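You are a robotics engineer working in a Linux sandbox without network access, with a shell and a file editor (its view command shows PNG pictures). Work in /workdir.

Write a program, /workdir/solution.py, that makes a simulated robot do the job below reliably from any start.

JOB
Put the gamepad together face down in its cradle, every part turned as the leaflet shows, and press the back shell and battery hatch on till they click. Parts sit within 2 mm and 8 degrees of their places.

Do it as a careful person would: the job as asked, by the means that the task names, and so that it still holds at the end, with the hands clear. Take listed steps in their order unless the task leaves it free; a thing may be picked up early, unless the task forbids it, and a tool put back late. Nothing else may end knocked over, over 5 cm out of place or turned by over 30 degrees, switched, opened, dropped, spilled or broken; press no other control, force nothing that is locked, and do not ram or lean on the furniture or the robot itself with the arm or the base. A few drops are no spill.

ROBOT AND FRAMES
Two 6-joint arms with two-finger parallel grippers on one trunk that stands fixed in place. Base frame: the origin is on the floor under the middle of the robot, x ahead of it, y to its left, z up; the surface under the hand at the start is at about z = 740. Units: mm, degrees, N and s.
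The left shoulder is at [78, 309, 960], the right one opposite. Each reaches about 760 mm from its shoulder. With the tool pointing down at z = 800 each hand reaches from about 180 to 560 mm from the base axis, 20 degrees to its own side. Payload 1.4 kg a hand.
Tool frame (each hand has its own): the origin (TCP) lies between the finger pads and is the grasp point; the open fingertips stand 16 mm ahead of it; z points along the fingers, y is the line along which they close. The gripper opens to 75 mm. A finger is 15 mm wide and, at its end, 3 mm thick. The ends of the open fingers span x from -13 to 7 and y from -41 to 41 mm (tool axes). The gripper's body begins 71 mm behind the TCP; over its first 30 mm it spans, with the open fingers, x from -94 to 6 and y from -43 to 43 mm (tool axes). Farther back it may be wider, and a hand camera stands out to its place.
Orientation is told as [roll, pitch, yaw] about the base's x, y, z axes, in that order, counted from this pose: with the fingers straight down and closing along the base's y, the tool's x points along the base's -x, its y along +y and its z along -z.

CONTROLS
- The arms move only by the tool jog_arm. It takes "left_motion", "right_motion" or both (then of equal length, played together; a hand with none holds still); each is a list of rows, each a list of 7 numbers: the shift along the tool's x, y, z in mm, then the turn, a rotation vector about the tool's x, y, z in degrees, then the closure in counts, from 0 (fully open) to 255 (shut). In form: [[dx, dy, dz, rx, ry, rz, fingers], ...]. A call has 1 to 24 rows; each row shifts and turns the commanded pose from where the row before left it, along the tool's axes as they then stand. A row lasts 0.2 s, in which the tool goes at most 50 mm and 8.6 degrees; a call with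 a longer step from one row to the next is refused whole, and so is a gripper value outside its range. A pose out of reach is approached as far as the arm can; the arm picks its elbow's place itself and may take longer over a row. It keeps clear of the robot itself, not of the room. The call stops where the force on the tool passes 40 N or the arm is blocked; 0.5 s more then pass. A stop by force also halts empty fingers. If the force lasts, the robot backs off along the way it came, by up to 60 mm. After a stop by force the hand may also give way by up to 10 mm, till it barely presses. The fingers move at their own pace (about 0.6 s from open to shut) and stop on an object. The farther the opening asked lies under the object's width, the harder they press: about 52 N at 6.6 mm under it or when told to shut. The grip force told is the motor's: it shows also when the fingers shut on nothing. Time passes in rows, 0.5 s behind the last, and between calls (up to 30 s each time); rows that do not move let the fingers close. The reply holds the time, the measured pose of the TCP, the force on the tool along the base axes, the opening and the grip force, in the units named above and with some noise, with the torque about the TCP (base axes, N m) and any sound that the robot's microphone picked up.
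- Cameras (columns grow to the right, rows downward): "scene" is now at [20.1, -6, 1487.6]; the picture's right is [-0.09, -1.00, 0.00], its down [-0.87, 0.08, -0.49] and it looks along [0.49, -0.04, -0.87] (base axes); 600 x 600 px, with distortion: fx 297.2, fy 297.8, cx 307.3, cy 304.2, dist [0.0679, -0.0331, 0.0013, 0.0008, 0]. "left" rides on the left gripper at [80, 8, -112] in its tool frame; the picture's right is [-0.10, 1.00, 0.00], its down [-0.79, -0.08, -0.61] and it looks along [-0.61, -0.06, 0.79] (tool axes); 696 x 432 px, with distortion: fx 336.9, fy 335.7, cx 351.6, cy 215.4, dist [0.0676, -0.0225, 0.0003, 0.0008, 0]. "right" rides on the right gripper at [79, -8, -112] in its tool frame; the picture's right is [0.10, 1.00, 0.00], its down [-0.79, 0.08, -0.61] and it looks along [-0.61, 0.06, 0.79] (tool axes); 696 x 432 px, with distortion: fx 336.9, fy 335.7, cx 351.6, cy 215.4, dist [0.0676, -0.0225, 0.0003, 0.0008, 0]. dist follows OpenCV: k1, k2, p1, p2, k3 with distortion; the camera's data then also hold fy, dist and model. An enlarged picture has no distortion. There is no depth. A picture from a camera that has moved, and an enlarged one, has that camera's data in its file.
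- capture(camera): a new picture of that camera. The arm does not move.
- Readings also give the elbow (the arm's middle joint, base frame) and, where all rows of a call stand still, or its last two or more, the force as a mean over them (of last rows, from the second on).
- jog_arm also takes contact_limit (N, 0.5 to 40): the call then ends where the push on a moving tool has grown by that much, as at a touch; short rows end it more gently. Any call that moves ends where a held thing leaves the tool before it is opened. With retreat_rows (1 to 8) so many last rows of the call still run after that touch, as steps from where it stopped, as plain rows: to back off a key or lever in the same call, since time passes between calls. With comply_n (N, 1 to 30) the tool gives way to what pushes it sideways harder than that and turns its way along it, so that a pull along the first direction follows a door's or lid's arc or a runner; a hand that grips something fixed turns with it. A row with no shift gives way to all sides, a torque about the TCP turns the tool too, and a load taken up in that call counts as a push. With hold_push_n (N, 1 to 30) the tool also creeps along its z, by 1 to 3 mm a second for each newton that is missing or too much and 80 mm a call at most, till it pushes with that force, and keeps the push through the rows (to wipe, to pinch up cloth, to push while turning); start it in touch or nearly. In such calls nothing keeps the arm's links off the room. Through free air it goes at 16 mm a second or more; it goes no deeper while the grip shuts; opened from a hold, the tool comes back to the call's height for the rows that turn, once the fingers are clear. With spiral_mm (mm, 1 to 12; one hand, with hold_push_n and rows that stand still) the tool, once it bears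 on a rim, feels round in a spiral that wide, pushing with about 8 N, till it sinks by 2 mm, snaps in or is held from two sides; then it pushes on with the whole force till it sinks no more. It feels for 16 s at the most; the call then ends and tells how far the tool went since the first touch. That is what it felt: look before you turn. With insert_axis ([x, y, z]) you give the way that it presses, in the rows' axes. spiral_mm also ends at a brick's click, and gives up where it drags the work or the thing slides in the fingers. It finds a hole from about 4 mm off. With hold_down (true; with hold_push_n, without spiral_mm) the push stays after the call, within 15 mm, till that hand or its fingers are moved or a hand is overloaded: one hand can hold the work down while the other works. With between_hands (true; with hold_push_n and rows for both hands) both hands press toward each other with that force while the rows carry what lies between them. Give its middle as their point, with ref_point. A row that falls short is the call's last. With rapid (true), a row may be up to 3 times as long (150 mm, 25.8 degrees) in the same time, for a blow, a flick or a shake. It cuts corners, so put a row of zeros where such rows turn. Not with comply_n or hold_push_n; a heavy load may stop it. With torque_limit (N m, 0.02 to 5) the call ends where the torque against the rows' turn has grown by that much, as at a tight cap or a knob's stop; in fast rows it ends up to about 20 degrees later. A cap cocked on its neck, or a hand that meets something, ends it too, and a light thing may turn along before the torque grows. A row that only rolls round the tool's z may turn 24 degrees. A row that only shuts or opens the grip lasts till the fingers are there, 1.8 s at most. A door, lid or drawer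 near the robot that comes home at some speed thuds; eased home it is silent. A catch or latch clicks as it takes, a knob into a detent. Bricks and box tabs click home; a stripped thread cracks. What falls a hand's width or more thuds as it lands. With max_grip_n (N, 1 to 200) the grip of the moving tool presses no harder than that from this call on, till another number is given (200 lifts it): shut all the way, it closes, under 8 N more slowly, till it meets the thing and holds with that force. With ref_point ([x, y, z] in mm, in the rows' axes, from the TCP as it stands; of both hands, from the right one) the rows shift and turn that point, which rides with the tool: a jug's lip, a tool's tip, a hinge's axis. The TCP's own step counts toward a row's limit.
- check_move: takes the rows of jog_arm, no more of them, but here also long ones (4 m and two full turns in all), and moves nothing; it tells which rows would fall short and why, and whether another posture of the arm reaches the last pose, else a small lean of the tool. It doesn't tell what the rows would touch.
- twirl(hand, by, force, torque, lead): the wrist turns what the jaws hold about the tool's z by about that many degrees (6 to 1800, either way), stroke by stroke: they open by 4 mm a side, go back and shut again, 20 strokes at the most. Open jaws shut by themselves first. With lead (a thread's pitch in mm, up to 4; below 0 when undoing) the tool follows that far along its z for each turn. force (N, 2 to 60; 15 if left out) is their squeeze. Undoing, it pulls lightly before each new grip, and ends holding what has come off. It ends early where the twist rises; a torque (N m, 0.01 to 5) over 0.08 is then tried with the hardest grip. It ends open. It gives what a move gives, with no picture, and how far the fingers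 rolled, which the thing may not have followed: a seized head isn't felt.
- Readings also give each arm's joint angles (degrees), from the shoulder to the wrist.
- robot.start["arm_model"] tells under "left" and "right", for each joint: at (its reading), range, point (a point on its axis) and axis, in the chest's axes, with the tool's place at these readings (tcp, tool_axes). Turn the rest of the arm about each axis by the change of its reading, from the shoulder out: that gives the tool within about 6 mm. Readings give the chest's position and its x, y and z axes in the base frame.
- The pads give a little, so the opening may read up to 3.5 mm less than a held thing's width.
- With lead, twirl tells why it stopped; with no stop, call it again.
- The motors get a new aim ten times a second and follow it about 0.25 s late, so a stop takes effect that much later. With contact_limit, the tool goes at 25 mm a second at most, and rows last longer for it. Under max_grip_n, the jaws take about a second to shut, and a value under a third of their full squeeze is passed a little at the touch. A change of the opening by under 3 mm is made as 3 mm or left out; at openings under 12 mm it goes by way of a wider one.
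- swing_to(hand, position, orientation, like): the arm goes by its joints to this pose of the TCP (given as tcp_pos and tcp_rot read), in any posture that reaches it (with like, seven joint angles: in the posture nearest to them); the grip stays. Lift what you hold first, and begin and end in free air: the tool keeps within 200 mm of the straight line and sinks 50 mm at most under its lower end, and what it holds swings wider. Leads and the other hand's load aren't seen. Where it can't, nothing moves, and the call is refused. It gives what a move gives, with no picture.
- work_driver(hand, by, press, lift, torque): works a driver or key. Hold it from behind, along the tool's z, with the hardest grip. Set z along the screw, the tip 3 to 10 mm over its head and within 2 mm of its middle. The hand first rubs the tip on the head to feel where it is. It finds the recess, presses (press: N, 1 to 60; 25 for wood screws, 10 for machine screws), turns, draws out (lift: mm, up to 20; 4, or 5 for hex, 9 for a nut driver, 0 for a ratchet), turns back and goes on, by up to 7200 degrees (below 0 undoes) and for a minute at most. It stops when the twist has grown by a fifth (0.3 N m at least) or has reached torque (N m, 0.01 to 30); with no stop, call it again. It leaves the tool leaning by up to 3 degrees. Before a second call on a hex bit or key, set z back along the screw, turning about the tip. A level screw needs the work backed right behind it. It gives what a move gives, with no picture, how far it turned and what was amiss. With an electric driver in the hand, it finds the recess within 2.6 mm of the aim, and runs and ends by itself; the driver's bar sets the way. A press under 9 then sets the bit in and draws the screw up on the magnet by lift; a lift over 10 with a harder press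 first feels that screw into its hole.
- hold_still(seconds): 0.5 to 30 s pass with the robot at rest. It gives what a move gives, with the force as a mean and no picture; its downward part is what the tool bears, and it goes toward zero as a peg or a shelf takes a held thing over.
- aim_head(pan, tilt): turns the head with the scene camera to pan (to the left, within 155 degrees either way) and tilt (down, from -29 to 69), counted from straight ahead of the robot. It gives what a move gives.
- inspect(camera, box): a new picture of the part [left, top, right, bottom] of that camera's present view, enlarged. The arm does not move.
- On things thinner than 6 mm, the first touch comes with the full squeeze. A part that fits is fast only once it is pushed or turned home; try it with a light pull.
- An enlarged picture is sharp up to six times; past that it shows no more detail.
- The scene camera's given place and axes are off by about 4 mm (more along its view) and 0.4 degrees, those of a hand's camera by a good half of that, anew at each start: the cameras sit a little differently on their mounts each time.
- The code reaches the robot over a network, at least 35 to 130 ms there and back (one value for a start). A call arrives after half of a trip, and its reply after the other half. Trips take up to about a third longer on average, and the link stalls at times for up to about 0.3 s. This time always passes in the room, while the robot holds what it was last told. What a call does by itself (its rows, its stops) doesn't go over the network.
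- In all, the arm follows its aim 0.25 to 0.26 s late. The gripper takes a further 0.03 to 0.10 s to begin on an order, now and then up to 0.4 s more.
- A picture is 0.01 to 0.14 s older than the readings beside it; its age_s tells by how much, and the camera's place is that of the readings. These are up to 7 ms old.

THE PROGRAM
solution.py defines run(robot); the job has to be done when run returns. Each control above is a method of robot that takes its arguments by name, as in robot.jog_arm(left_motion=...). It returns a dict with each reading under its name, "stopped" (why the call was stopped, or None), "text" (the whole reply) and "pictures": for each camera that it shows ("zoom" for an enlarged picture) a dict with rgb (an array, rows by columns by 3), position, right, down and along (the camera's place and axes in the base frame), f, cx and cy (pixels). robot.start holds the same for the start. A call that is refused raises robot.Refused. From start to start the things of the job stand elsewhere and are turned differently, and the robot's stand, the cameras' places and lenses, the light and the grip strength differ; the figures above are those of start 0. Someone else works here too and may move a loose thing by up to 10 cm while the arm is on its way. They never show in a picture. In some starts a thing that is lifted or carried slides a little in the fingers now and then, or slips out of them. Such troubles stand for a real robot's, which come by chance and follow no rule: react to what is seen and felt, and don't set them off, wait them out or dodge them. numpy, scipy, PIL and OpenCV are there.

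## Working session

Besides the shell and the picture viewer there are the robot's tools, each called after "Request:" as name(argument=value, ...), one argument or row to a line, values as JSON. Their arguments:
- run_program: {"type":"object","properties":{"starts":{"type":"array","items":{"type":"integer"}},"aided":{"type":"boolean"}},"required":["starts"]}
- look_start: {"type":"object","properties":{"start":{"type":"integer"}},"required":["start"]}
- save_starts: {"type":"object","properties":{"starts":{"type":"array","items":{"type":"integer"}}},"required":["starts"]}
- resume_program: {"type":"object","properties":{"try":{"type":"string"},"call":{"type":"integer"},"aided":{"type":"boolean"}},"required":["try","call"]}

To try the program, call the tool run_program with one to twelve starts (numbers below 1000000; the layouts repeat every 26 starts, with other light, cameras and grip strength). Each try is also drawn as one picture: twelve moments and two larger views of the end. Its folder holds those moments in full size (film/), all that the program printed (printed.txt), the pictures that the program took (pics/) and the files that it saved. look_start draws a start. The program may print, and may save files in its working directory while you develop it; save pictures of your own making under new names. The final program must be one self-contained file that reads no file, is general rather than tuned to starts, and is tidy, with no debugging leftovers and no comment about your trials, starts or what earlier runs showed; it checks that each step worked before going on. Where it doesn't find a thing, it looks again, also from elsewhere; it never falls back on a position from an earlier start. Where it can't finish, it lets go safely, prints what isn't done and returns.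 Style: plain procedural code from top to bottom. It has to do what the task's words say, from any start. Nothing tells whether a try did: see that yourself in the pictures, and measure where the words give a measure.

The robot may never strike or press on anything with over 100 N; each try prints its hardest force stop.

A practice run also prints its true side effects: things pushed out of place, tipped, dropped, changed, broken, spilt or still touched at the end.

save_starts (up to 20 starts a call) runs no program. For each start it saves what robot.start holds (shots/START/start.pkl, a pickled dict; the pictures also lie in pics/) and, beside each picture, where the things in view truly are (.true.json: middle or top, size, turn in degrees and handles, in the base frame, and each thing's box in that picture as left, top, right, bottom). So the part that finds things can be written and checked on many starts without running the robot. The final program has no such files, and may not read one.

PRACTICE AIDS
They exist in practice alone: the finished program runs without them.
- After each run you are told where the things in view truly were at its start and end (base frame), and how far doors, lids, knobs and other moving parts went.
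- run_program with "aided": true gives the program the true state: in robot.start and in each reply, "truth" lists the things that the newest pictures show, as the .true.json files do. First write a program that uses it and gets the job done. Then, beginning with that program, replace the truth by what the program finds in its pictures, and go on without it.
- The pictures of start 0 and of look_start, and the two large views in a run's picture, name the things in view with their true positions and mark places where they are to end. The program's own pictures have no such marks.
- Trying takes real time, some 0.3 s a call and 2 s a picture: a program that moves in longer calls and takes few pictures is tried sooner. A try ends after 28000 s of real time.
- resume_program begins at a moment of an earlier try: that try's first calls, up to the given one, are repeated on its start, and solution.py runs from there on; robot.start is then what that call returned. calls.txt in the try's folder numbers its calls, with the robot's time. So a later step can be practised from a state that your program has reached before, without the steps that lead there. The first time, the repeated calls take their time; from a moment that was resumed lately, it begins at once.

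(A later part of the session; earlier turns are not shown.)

View /workdir/pics/m.png

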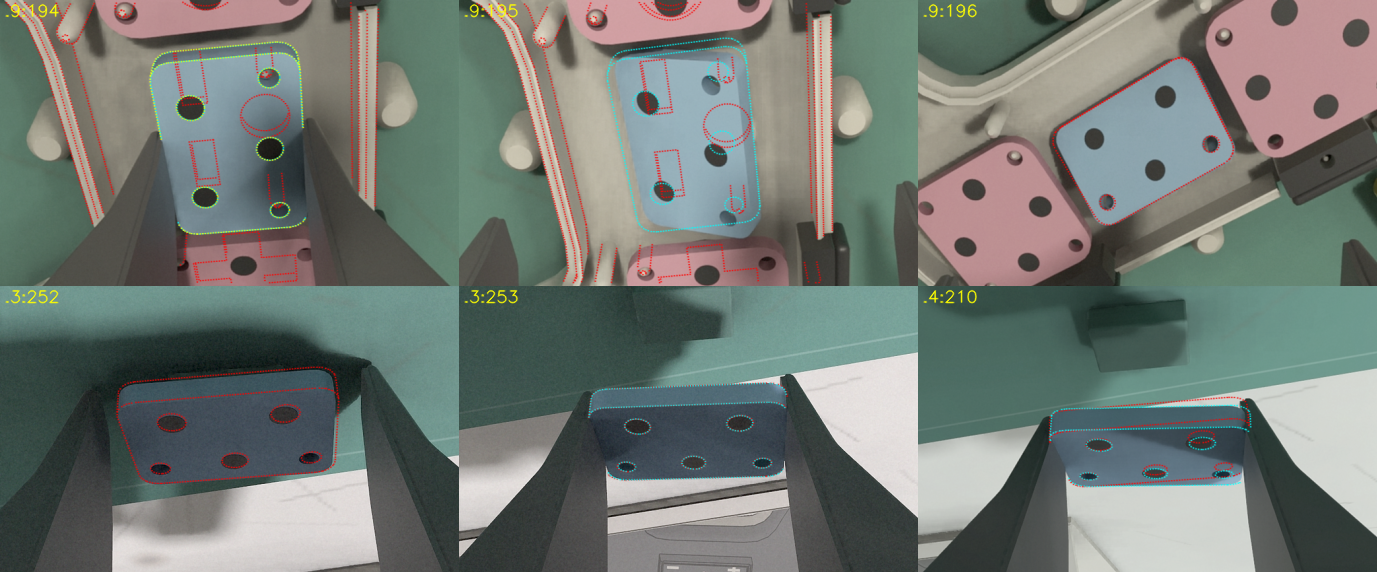

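```bash
cd /workdir; wc -l src/*.py; cat dev/r1.py dev/hook.py dev/build.sh
```

```text
   71 src/a_geometry.py
  255 src/b_arm.py
  119 src/c_shapes.py
   40 src/d1_hand.py
   41 src/d2_shell.py
  169 src/e_parts.py
  174 src/f_vision.py
  144 src/g_station.py
   97 src/h_map.py
  182 src/i_find.py
  120 src/j_plan.py
   55 src/k_move.py
  363 src/l_handle.py
 1830 total
def run(robot):
    if not restore():
        start_arms(robot); start_cameras(robot)
        for hand in SIDE: swing(robot, hand, PARKED[hand])
        note('shell', find_shell(robot), STATION['cradle'])
        for hand in SIDE:
            calibrate(robot, hand)
            swing(robot, hand, PARKED[hand])
        survey(robot, KINDS)
    for name, seat in STEPS[len(PLACED):]:
        checkpoint(str(len(PLACED)))
        note('STEP', name)
        try: fit_part(robot, name, seat)
        except Failure as why:
            note('FAILED', why); print('FAILED', name, why)
            for hand in SIDE:
                if ARMS[hand]['held']: return
            PLACED.append(dict(name=name, kind=KINDS[name], pose=seat))
    for hand in SIDE: park(robot, hand)
    note('final', view=snap(robot, 'scene', STATION['cradle'][:3, 3], 90))
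# ---- development hook
import pickle, time, traceback
np.set_printoptions(precision=2, suppress=True, linewidth=220)
LOGF = open('notes.txt', 'w'); VIEWS = []; T0 = time.time(); NOTES = []; CALLS = [0]
def plain(view):
    v = {k: view[k] for k in ('camera', 'pose', 'f', 'size', 'centre', 'q', 'lash', 'opening', 'n', 'tool', 'call') if k in view}
    return v
def fmt(v):
    if isinstance(v, np.ndarray) and v.shape == (4, 4): return fmt(np.r_[v[:3, 3], rotvec(v[:3, :3])])
    if isinstance(v, np.ndarray): return '[' + ' '.join(f'{x:.2f}'.rstrip('0').rstrip('.') for x in v.ravel()) + ']'
    if isinstance(v, (float, np.floating)): return f'{v:.2f}'
    return str(v)
def note(*words, view=None, items=(), **kw):
    names = {id(m): n for n, m in MODEL_NAMES().items()}
    if view is not None and 'n' in view: NOTES.append((view['n'], words, [(names.get(id(m)), T) for m, T in items]))
    print(f"c{CALLS[0]}", *map(fmt, words), *([f"#{view['n']}"] if view is not None and 'n' in view else []), *[f'{k}={fmt(v)}' for k, v in kw.items()], flush=True, file=LOGF)
def MODEL_NAMES():
    out = {'shell': SHELL, 'holes': SHELL_HOLES}
    for n, k in globals().get('KINDS', {}).items(): out[n] = k['model']
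    return out
_snap = snap
def snap(robot, camera, *a, **kw):
    view = _snap(robot, camera, *a, **kw); view['n'] = len(VIEWS); view['call'] = CALLS[0]
    if camera in SIDE: view['tool'] = tool_pose(camera)
    VIEWS.append(plain(view)); return view
MOVES = []
_command = command
def command(robot, hand, aims, **kw):
    q0, a0 = ARMS[hand]['q'].copy(), inverse(hand, ARMS[hand]['aim'])
    ok = _command(robot, hand, aims, **kw); r = ARMS[hand]['reply']
    MOVES.append(dict(call=CALLS[0], hand=hand, q0=q0, a0=a0, aims=np.array(aims), q=ARMS[hand]['q'].copy(), motors=ARMS[hand]['motors'].copy(), force=r[hand + '_force'], moment=r[hand + '_moment'], joints=r[hand + '_joint angles'], t=r['t'], aim=ARMS[hand]['aim'].copy(), pose=read_pose(r, hand), opening=r[hand + '_grip_width'], tag=TAG[0]))
    return ok
TAG = ['']
class Counted:
    def __init__(self, robot): self._r = robot; self.start = robot.start; self.Refused = robot.Refused; self.truth = []; self.log = []
    def __getattr__(self, name):
        def call(**kw):
            r = getattr(self._r, name)(**kw); CALLS[0] += 1
            if 'truth' in r: self.truth.append((CALLS[0], r['truth']))
            if r.get('stopped') or 'out of reach' in r.get('text', ''): note('STOPPED', r['stopped'], [l for l in r['text'].split('\n') if not l.startswith(('left_', 'right_', 'chest', 'head', 't:')) and 'allow a turn' not in l])
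            elif name != 'inspect':
                extra = [l for l in r['text'].split('\n') if not l.startswith(('left_', 'right_', 'chest', 'head', 't:')) and 'allow a turn' not in l]
                if extra: note('TEXT', extra)
            return r
        return call
def checkpoint(name):
    strip = lambda p: p and {k: v for k, v in p.items() if k != 'kind'}
    pickle.dump(dict(call=CALLS[0], arms={h: dict(a, reply=None, held=strip(a['held'])) for h, a in ARMS.items()}, loose=[strip(p) for p in LOOSE], placed=[strip(p) for p in PLACED],
                     mistaken=MISTAKEN, station={k: v for k, v in STATION.items() if k not in ('floor', 'fixed')}), open(f'ck_{name}.pkl', 'wb'))
def restore():
    import base64
    if 'RESUME' not in globals(): return False
    d = pickle.loads(base64.b64decode(RESUME)); full = lambda p: p and dict(p, kind=KINDS[p['name']])
    for h, a in d['arms'].items(): ARMS[h] = dict(a, held=full(a['held']))
    STATION.update(d['station']); map_station(); LOOSE[:] = map(full, d['loose']); PLACED[:] = map(full, d['placed']); MISTAKEN[:] = d['mistaken']; CALLS[0] = d['call']
    for p, (n, seat) in zip(PLACED, STEPS): p['pose'] = seat
    return True
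_run = run
def run(robot):
    robot = Counted(robot)
    try: _run(robot)
    except Exception: traceback.print_exc(file=__import__('sys').stdout)
    finally:
        print('real', round(time.time() - T0), 'cpu', round(time.process_time()))
        pickle.dump(dict(moves=MOVES, views=VIEWS, notes=NOTES, truth=robot.truth, arms={h: {k: v for k, v in a.items() if k not in ('reply', 'held')} for h, a in ARMS.items()},
                         station={k: v for k, v in STATION.items() if k not in ('floor', 'fixed')}), open('log.pkl', 'wb'))
#!/bin/bash
# usage: build.sh [extra.py]  -> solution.py with development hook ; lib.py for offline use
cd /workdir
(echo "import os; os.environ['OMP_NUM_THREADS']=os.environ['OPENBLAS_NUM_THREADS']='1'"; cat src/*.py $1 dev/hook.py) > solution.py
(cat src/*.py; echo "def note(*a,**k): pass") > dev/lib.py
python3 -c "import ast;ast.parse(open('solution.py').read())"
```

```bash
cd /workdir; cat src/a_geometry.py src/b_arm.py
```

```text
"""Assemble the gamepad in its cradle, in the leaflet's order.

Parts are found by fitting shape models to the edges in camera pictures. Each arm is first
calibrated on the front shell. Every part is then picked up, measured in the fingers against the
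shell, lowered into its place and checked there. Units are mm and degrees; poses are 4x4 matrices.
"""
import functools
import itertools

import cv2
import numpy as np
from scipy.optimize import least_squares
from scipy.spatial import ConvexHull, cKDTree
from scipy.spatial.transform import Rotation


# ---------------------------------------------------------------- geometry

def spin(axis, angle):
    """Rotation (or an array of them) about axis 0, 1 or 2."""
    c, s = np.cos(np.radians(angle)), np.sin(np.radians(angle))
    i, j = (axis + 1) % 3, (axis + 2) % 3
    R = np.zeros(np.shape(angle) + (3, 3))
    R[..., axis, axis], R[..., i, i], R[..., j, j], R[..., i, j], R[..., j, i] = 1, c, c, -s, s
    return R


def frame(R, p=(0, 0, 0)):
    T = np.zeros(np.shape(R)[:-2] + (4, 4))
    T[..., :3, :3], T[..., :3, 3], T[..., 3, 3] = R, p, 1
    return T


def at(x=0, y=0, z=0, yaw=0):
    return frame(spin(2, yaw), (x, y, z))


def inv(T):
    return np.linalg.inv(T)


def carry(T, points):
    return np.asarray(points, float) @ T[:3, :3].T + T[:3, 3]


def norm(v):
    return np.linalg.norm(v, axis=-1)


def rotation(vector):
    return Rotation.from_rotvec(vector, degrees=True).as_matrix()


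def rotvec(R):
    return Rotation.from_matrix(R).as_rotvec(degrees=True)


def shifted(T, change):
    """T moved by change[:3] and turned about its own origin by change[3:], both in world axes."""
    return frame(rotation(change[3:]) @ T[:3, :3], T[:3, 3] + change[:3])


def offset(T, origin):
    """The change that `shifted` needs to make T from origin."""
    return np.r_[T[:3, 3] - origin[:3, 3], rotvec(T[:3, :3] @ origin[:3, :3].T)]


def raised(T, height):
    return at(z=height) @ T


# ---------------------------------------------------------------- arms

SIDE = {'left': 1, 'right': -1}
DOWN = np.diag([-1., 1, -1])
LOWEST = np.array([-148, -88, 16, -88, 2, -118.])
HIGHEST = np.array([148, 118, 175, 88, 178, 118.])
UPPER_ARM, FOREARM, WRIST_DROP, WRIST_TO_TCP = 264, (245, 0, 60), (0, 0, -74), (-44, 0, -166.3)
ARMS = {}


class Failure(Exception):
    """A step that did not work."""


def chain(hand, q):
    """Tool pose at joint angles q, with a point on each joint's axis and that axis."""
    base = spin(2, q[0])
    first = np.array([60, 300. * SIDE[hand], 960])
    shoulder = first + base @ [20, 0, 0]
    elbow = shoulder + base @ spin(1, q[1]) @ [0, 0, UPPER_ARM]
    fourth = elbow + base @ spin(1, q[1] + q[2] - 90) @ FOREARM
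    link = base @ spin(1, q[1] + q[2] + q[3] - 180)
    wrist = fourth + link @ WRIST_DROP
    R = link @ spin(0, 90 - q[4]) @ spin(2, -q[5])
    points = np.array([first, shoulder, elbow, fourth, wrist, wrist])
    axes = np.array([[0, 0, 1], base[:, 1], base[:, 1], base[:, 1], -link[:, 0], -R[:, 2]])
    return frame(R @ DOWN, wrist + R @ WRIST_TO_TCP), points, axes


def forward(hand, q):
    return chain(hand, q)[0]


def inverse(hand, T):
    """Joint angles for a tool pose (or an array of them); NaN where the arm is too short."""
    R = T[..., :3, :3] @ DOWN
    wrist = T[..., :3, 3] - R @ WRIST_TO_TCP - [60, 300 * SIDE[hand], 960]
    pan = np.degrees(np.arctan2(wrist[..., 1], wrist[..., 0]))
    R = spin(2, -pan) @ R
    lean = np.degrees(np.arctan2(R[..., 0, 2], R[..., 2, 2]))
    R = spin(1, -lean) @ R
    roll = np.degrees(np.arctan2(-R[..., 1, 2], R[..., 2, 2]))
    twist = np.degrees(np.arctan2(R[..., 0, 1], R[..., 0, 0]))
    drop = spin(1, lean) @ WRIST_DROP
    out, up = norm(wrist[..., :2]) - 20 - drop[..., 0], wrist[..., 2] - drop[..., 2]
    fore = norm(FOREARM)
    cosine = (out ** 2 + up ** 2 - UPPER_ARM ** 2 - fore ** 2) / (2 * UPPER_ARM * fore)
    bend = np.arccos(np.where(abs(cosine) < 1, cosine, np.nan))
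    shoulder = np.degrees(np.arctan2(out, up) - np.arctan2(fore * np.sin(bend), UPPER_ARM + fore * np.cos(bend)))
    elbow = np.degrees(bend + np.arctan2(FOREARM[2], FOREARM[0]))
    return np.stack([pan, shoulder, elbow, lean + 180 - shoulder - elbow, 90 - roll, twist], -1)


def leeway(q):
    """Degrees left to the nearest joint limit; negative out of reach."""
    return np.nan_to_num(np.minimum(q - LOWEST, HIGHEST - q).min(-1), nan=-99)


def jacobian(hand, q, point):
    """Shift of a point that rides on the tool, and turn of the tool, per degree of each joint."""
    _, points, axes = chain(hand, q)
    return np.vstack([np.radians(np.cross(axes, point - points)).T, axes.T])


def load(hand, q):
    """Rough torque of the arm's own weight on each joint, N m."""
    T, points, axes = chain(hand, q)
    centres = np.vstack([points[0], (points[1:4] + points[2:5]) / 2, points[4], carry(T, [-40, 0, -100])])
    masses = np.triu(np.tile([0, 1.47, 0.98, 0.47, 0.4, 0.7], (6, 1)))
    moment = masses @ centres - masses.sum(1)[:, None] * points
    return (axes * np.cross(moment, [0, 0, -9.81e-3])).sum(1)


def tool(point, yaw, pitch):
    """Tool pose with the fingers down, turned by yaw and leaning forward by pitch."""
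    return frame(spin(2, yaw) @ spin(1, -pitch) @ DOWN, point)


def read_pose(reply, hand):
    R = Rotation.from_euler('xyz', reply[hand + '_tcp_rot'], degrees=True).as_matrix()
    return frame(R @ DOWN, reply[hand + '_tcp_pos'])


def told_camera(picture):
    u, _, vt = np.linalg.svd(np.c_[picture['right'], picture['down'], picture['along']])
    return frame(u @ vt, picture['position'])


# The motors' readings differ from the true pose. The correction holds each joint's offset and its give
# under load, and a shift and turn of the arm's base and of the tool.
OFFSET, GIVE, BASE, TIP = (slice(k, k + 6) for k in (0, 6, 12, 18))
USUAL_CORRECTION = np.r_[np.zeros(6), 0, 0.038, 0.058, 0.455, 0.95, 0.77, 0, 0, -1.7, 0, -1.07, 0, -1.2, 0, -0.5, 0, -0.1, 0]
CORRECTION_SPREAD = np.r_[0.8, 0.6, 0.5, 2.8, 2.8, 2.8, 0.001, 0.007, 0.02, 0.08, 0.1, 0.1,
                          11, 6, 1.5, 0.25, 0.35, 0.01, 0.5, 0.9, 0.4, 0.15, 0.15, 0.01]
BACKLASH = np.array([0.2, 0, 0, 0, 0.08, 0.08])
SHOULDER = np.eye(6)[1]


def start_arms(robot):
    for hand in SIDE:
        T = read_pose(robot.start, hand)
        ARMS[hand] = dict(aim=T, q=inverse(hand, T), motors=inverse(hand, T), trim=np.tile(-0.4 * SHOULDER, (2, 1)),
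                          closure=0, opening=robot.start[hand + '_grip_width'], held=None, correction=USUAL_CORRECTION,
                          told_mount=inv(T) @ told_camera(robot.start['pictures'][hand]))
        ARMS[hand]['mount'] = ARMS[hand]['told_mount']


def track(hand, T):
    """Take over a reading of the motors. The joints trail them by their backlash."""
    arm, motors = ARMS[hand], inverse(hand, T)
    if not np.isnan(motors).any():
        arm.update(motors=motors, q=np.clip(arm['q'], motors - BACKLASH, motors + BACKLASH))


def ends(hand, correction):
    """The correction's transforms at the arm's base and at the tool."""
    foot = at(60, 300 * SIDE[hand], 960)
    return shifted(foot, correction[BASE]) @ inv(foot), shifted(at(), correction[TIP])


def corrected(hand, q, correction):
    base, tip = ends(hand, correction)
    return base @ forward(hand, q + correction[OFFSET] + correction[GIVE] * load(hand, q)) @ tip


def tool_pose(hand):
    return corrected(hand, ARMS[hand]['q'], ARMS[hand]['correction'])


def joints_for(hand, T):
    """Joint angles that bring the tool truly to T (or to an array of poses), but for the load."""
    correction = ARMS[hand]['correction']
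    base, tip = ends(hand, correction)
    return inverse(hand, inv(base) @ T @ inv(tip)) - correction[OFFSET]


def exact_joints(hand, T):
    q = joints_for(hand, T)
    if leeway(q) < 0:
        raise Failure('a pose is out of reach')
    give = ARMS[hand]['correction'][GIVE]
    return q - give * load(hand, q - give * load(hand, q))


def command(robot, hand, aims, **options):
    """Send joint commands as rows, rounded as the robot rounds them. Tells whether all of them ran."""
    arm = ARMS[hand]
    for first in range(0, len(aims), 24):
        rows = []
        for q in aims[first:first + 24]:
            step = inv(arm['aim']) @ forward(hand, np.clip(q, LOWEST, HIGHEST))
            shift, turn = step[:3, 3].round(1), rotvec(step[:3, :3]).round(2)
            arm['aim'] = arm['aim'] @ frame(rotation(turn), shift)
            rows.append([*shift.tolist(), *turn.tolist(), arm['closure']])
        reply = arm['reply'] = robot.jog_arm(**{hand + '_motion': rows}, **options)
        track(hand, read_pose(reply, hand))
        arm['opening'] = reply[hand + '_grip_width']
        if reply['stopped'] or 'out of reach' in reply['text']:
            arm['aim'] = read_pose(reply, hand)
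            return False
    return True


def in_rows(hand, aims):
    """Fill in commands so that no step is longer than a row may be."""
    rows = []
    for last, q in zip(aims, aims[1:]):
        change = offset(forward(hand, q), forward(hand, last))
        count = int(max(norm(change[:3]) / 47, norm(change[3:]) / 8.1)) + 1
        rows += list(np.linspace(last, q, count + 1)[1:])
    return rows


def lead(hand, q, way):
    """How far each joint's command must be ahead of it to move it that way (+1 or -1)."""
    friction = np.array([0.3, 0.42, 0.6, 0.4, 0.62, 0.5]) + [0, 0.09, 0, 0.15, 0, 0] * abs(load(hand, q))
    return way * (friction + BACKLASH) + np.where(way > 0, *ARMS[hand]['trim'])


def follow(robot, hand, path, learn=False):
    """Go through a list of joint angles and end gently. A joint that moves is led by its friction; one
    that does not is commanded to the middle of its friction, so that it stays put."""
    arm = ARMS[hand]
    reached = turned = arm['q']
    aims, aim, way = [inverse(hand, arm['aim'])], arm['motors'] + arm['trim'].mean(0), np.zeros(6)
    for q in path:
        step = q - reached
        moved = (abs(step) > 0.05) | (way * step > 0)
        turned = np.where(moved & (way * step < 0), reached, turned)
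        way, reached = np.where(moved, np.sign(step), way), np.where(moved, q, reached)
        ahead = np.maximum(way * (q + lead(hand, q, way)), way * aims[-1] + 0.7 * abs(step))
        aim = np.where(moved, way * ahead, aim)
        aims.append(aim)
    aims[-1:] = [aims[-2] + (aim - aims[-2]) * share for share in (0.5, 0.85, 1, 1)]
    arm['q'] = turned
    if not command(robot, hand, in_rows(hand, aims)):
        raise Failure('the arm was stopped')
    if learn:
        miss = np.clip(path[-1] - arm['q'], -0.5, 0.5) * (way * (arm['q'] - turned) > 0.6)
        arm['trim'] += 0.15 * miss * [way > 0, way < 0]


def glide(robot, hand, goals, pace, learn=False):
    """Move the tool in straight lines through poses, `pace` mm a row."""
    path, T = [], tool_pose(hand)
    for goal in goals:
        change = offset(goal, T)
        count = int(max(norm(change[:3]) / pace, norm(change[3:]) / 5)) + 1
        path += [exact_joints(hand, shifted(T, change * k / count)) for k in range(1, count + 1)]
        T = goal
    follow(robot, hand, path, learn)


def fine_step(hand, goal, local, weights):
    """The joint steps that take a point on the tool to its place at a goal close by. They use the
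    shoulder and as few other joints as will do, since each joint that starts to slip adds scatter."""
    arm, T = ARMS[hand], tool_pose(hand)
    point, correction = carry(T, local), arm['correction']
    J = jacobian(hand, arm['q'] + correction[OFFSET], carry(inv(ends(hand, correction)[0]), point)) * weights[:, None]
    wish = np.r_[carry(goal, local) - point, offset(goal, T)[3:]] * weights
    scatter = 0.03 + (J ** 2).sum(0) * np.array([0.15, 0, 0.11, 0.08, 0.08, 0.1]) ** 2
    options = []
    for used in itertools.product((0, 1), (1,), *[(0, 1)] * 4):
        K = J * used
        steps = np.linalg.solve(K.T @ K + 0.01 * np.eye(6), K.T @ wish)
        options.append((((wish - K @ steps) ** 2).sum() + scatter @ used + 0.01 * steps @ steps, steps))
    note('  step', wish / weights, left=np.sqrt(options[0][0]), steps=min(options, key=lambda option: option[0])[1])
    return min(options, key=lambda option: option[0])[1]


def line_up(robot, hand, goal, local, weights, tries=5):
    """Nudge the arm till its shoulder alone can finish a small move. Gives the shoulder's step for that."""
    steps = fine_step(hand, goal, local, weights)
    while tries and abs(steps * (1 - SHOULDER)).max() > 0.05:
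        follow(robot, hand, [ARMS[hand]['q'] + steps * (1 - SHOULDER)])
        steps, tries = fine_step(hand, goal, local, weights), tries - 1
    return steps[1]


def dip(robot, hand, angle):
    """Move by the shoulder alone, which keeps the tool on an exact arc."""
    follow(robot, hand, list(ARMS[hand]['q'] + np.linspace(0, angle * SHOULDER, int(abs(angle) / 0.25) + 2)[1:]))


def on_arc(hand, T, height):
    """The pose that is so much higher than T on the shoulder's arc."""
    angle = np.degrees(height / norm(T[:2, 3] - [80, 300 * SIDE[hand]]))
    return corrected(hand, exact_joints(hand, T) - angle * SHOULDER, ARMS[hand]['correction'])


def set_fingers(robot, hand, opening, rows=1, **options):
    ARMS[hand]['closure'] = int(np.clip(round(255 * (1 - opening / 75)), 0, 255))
    command(robot, hand, [inverse(hand, ARMS[hand]['aim'])] * rows, **options)
```

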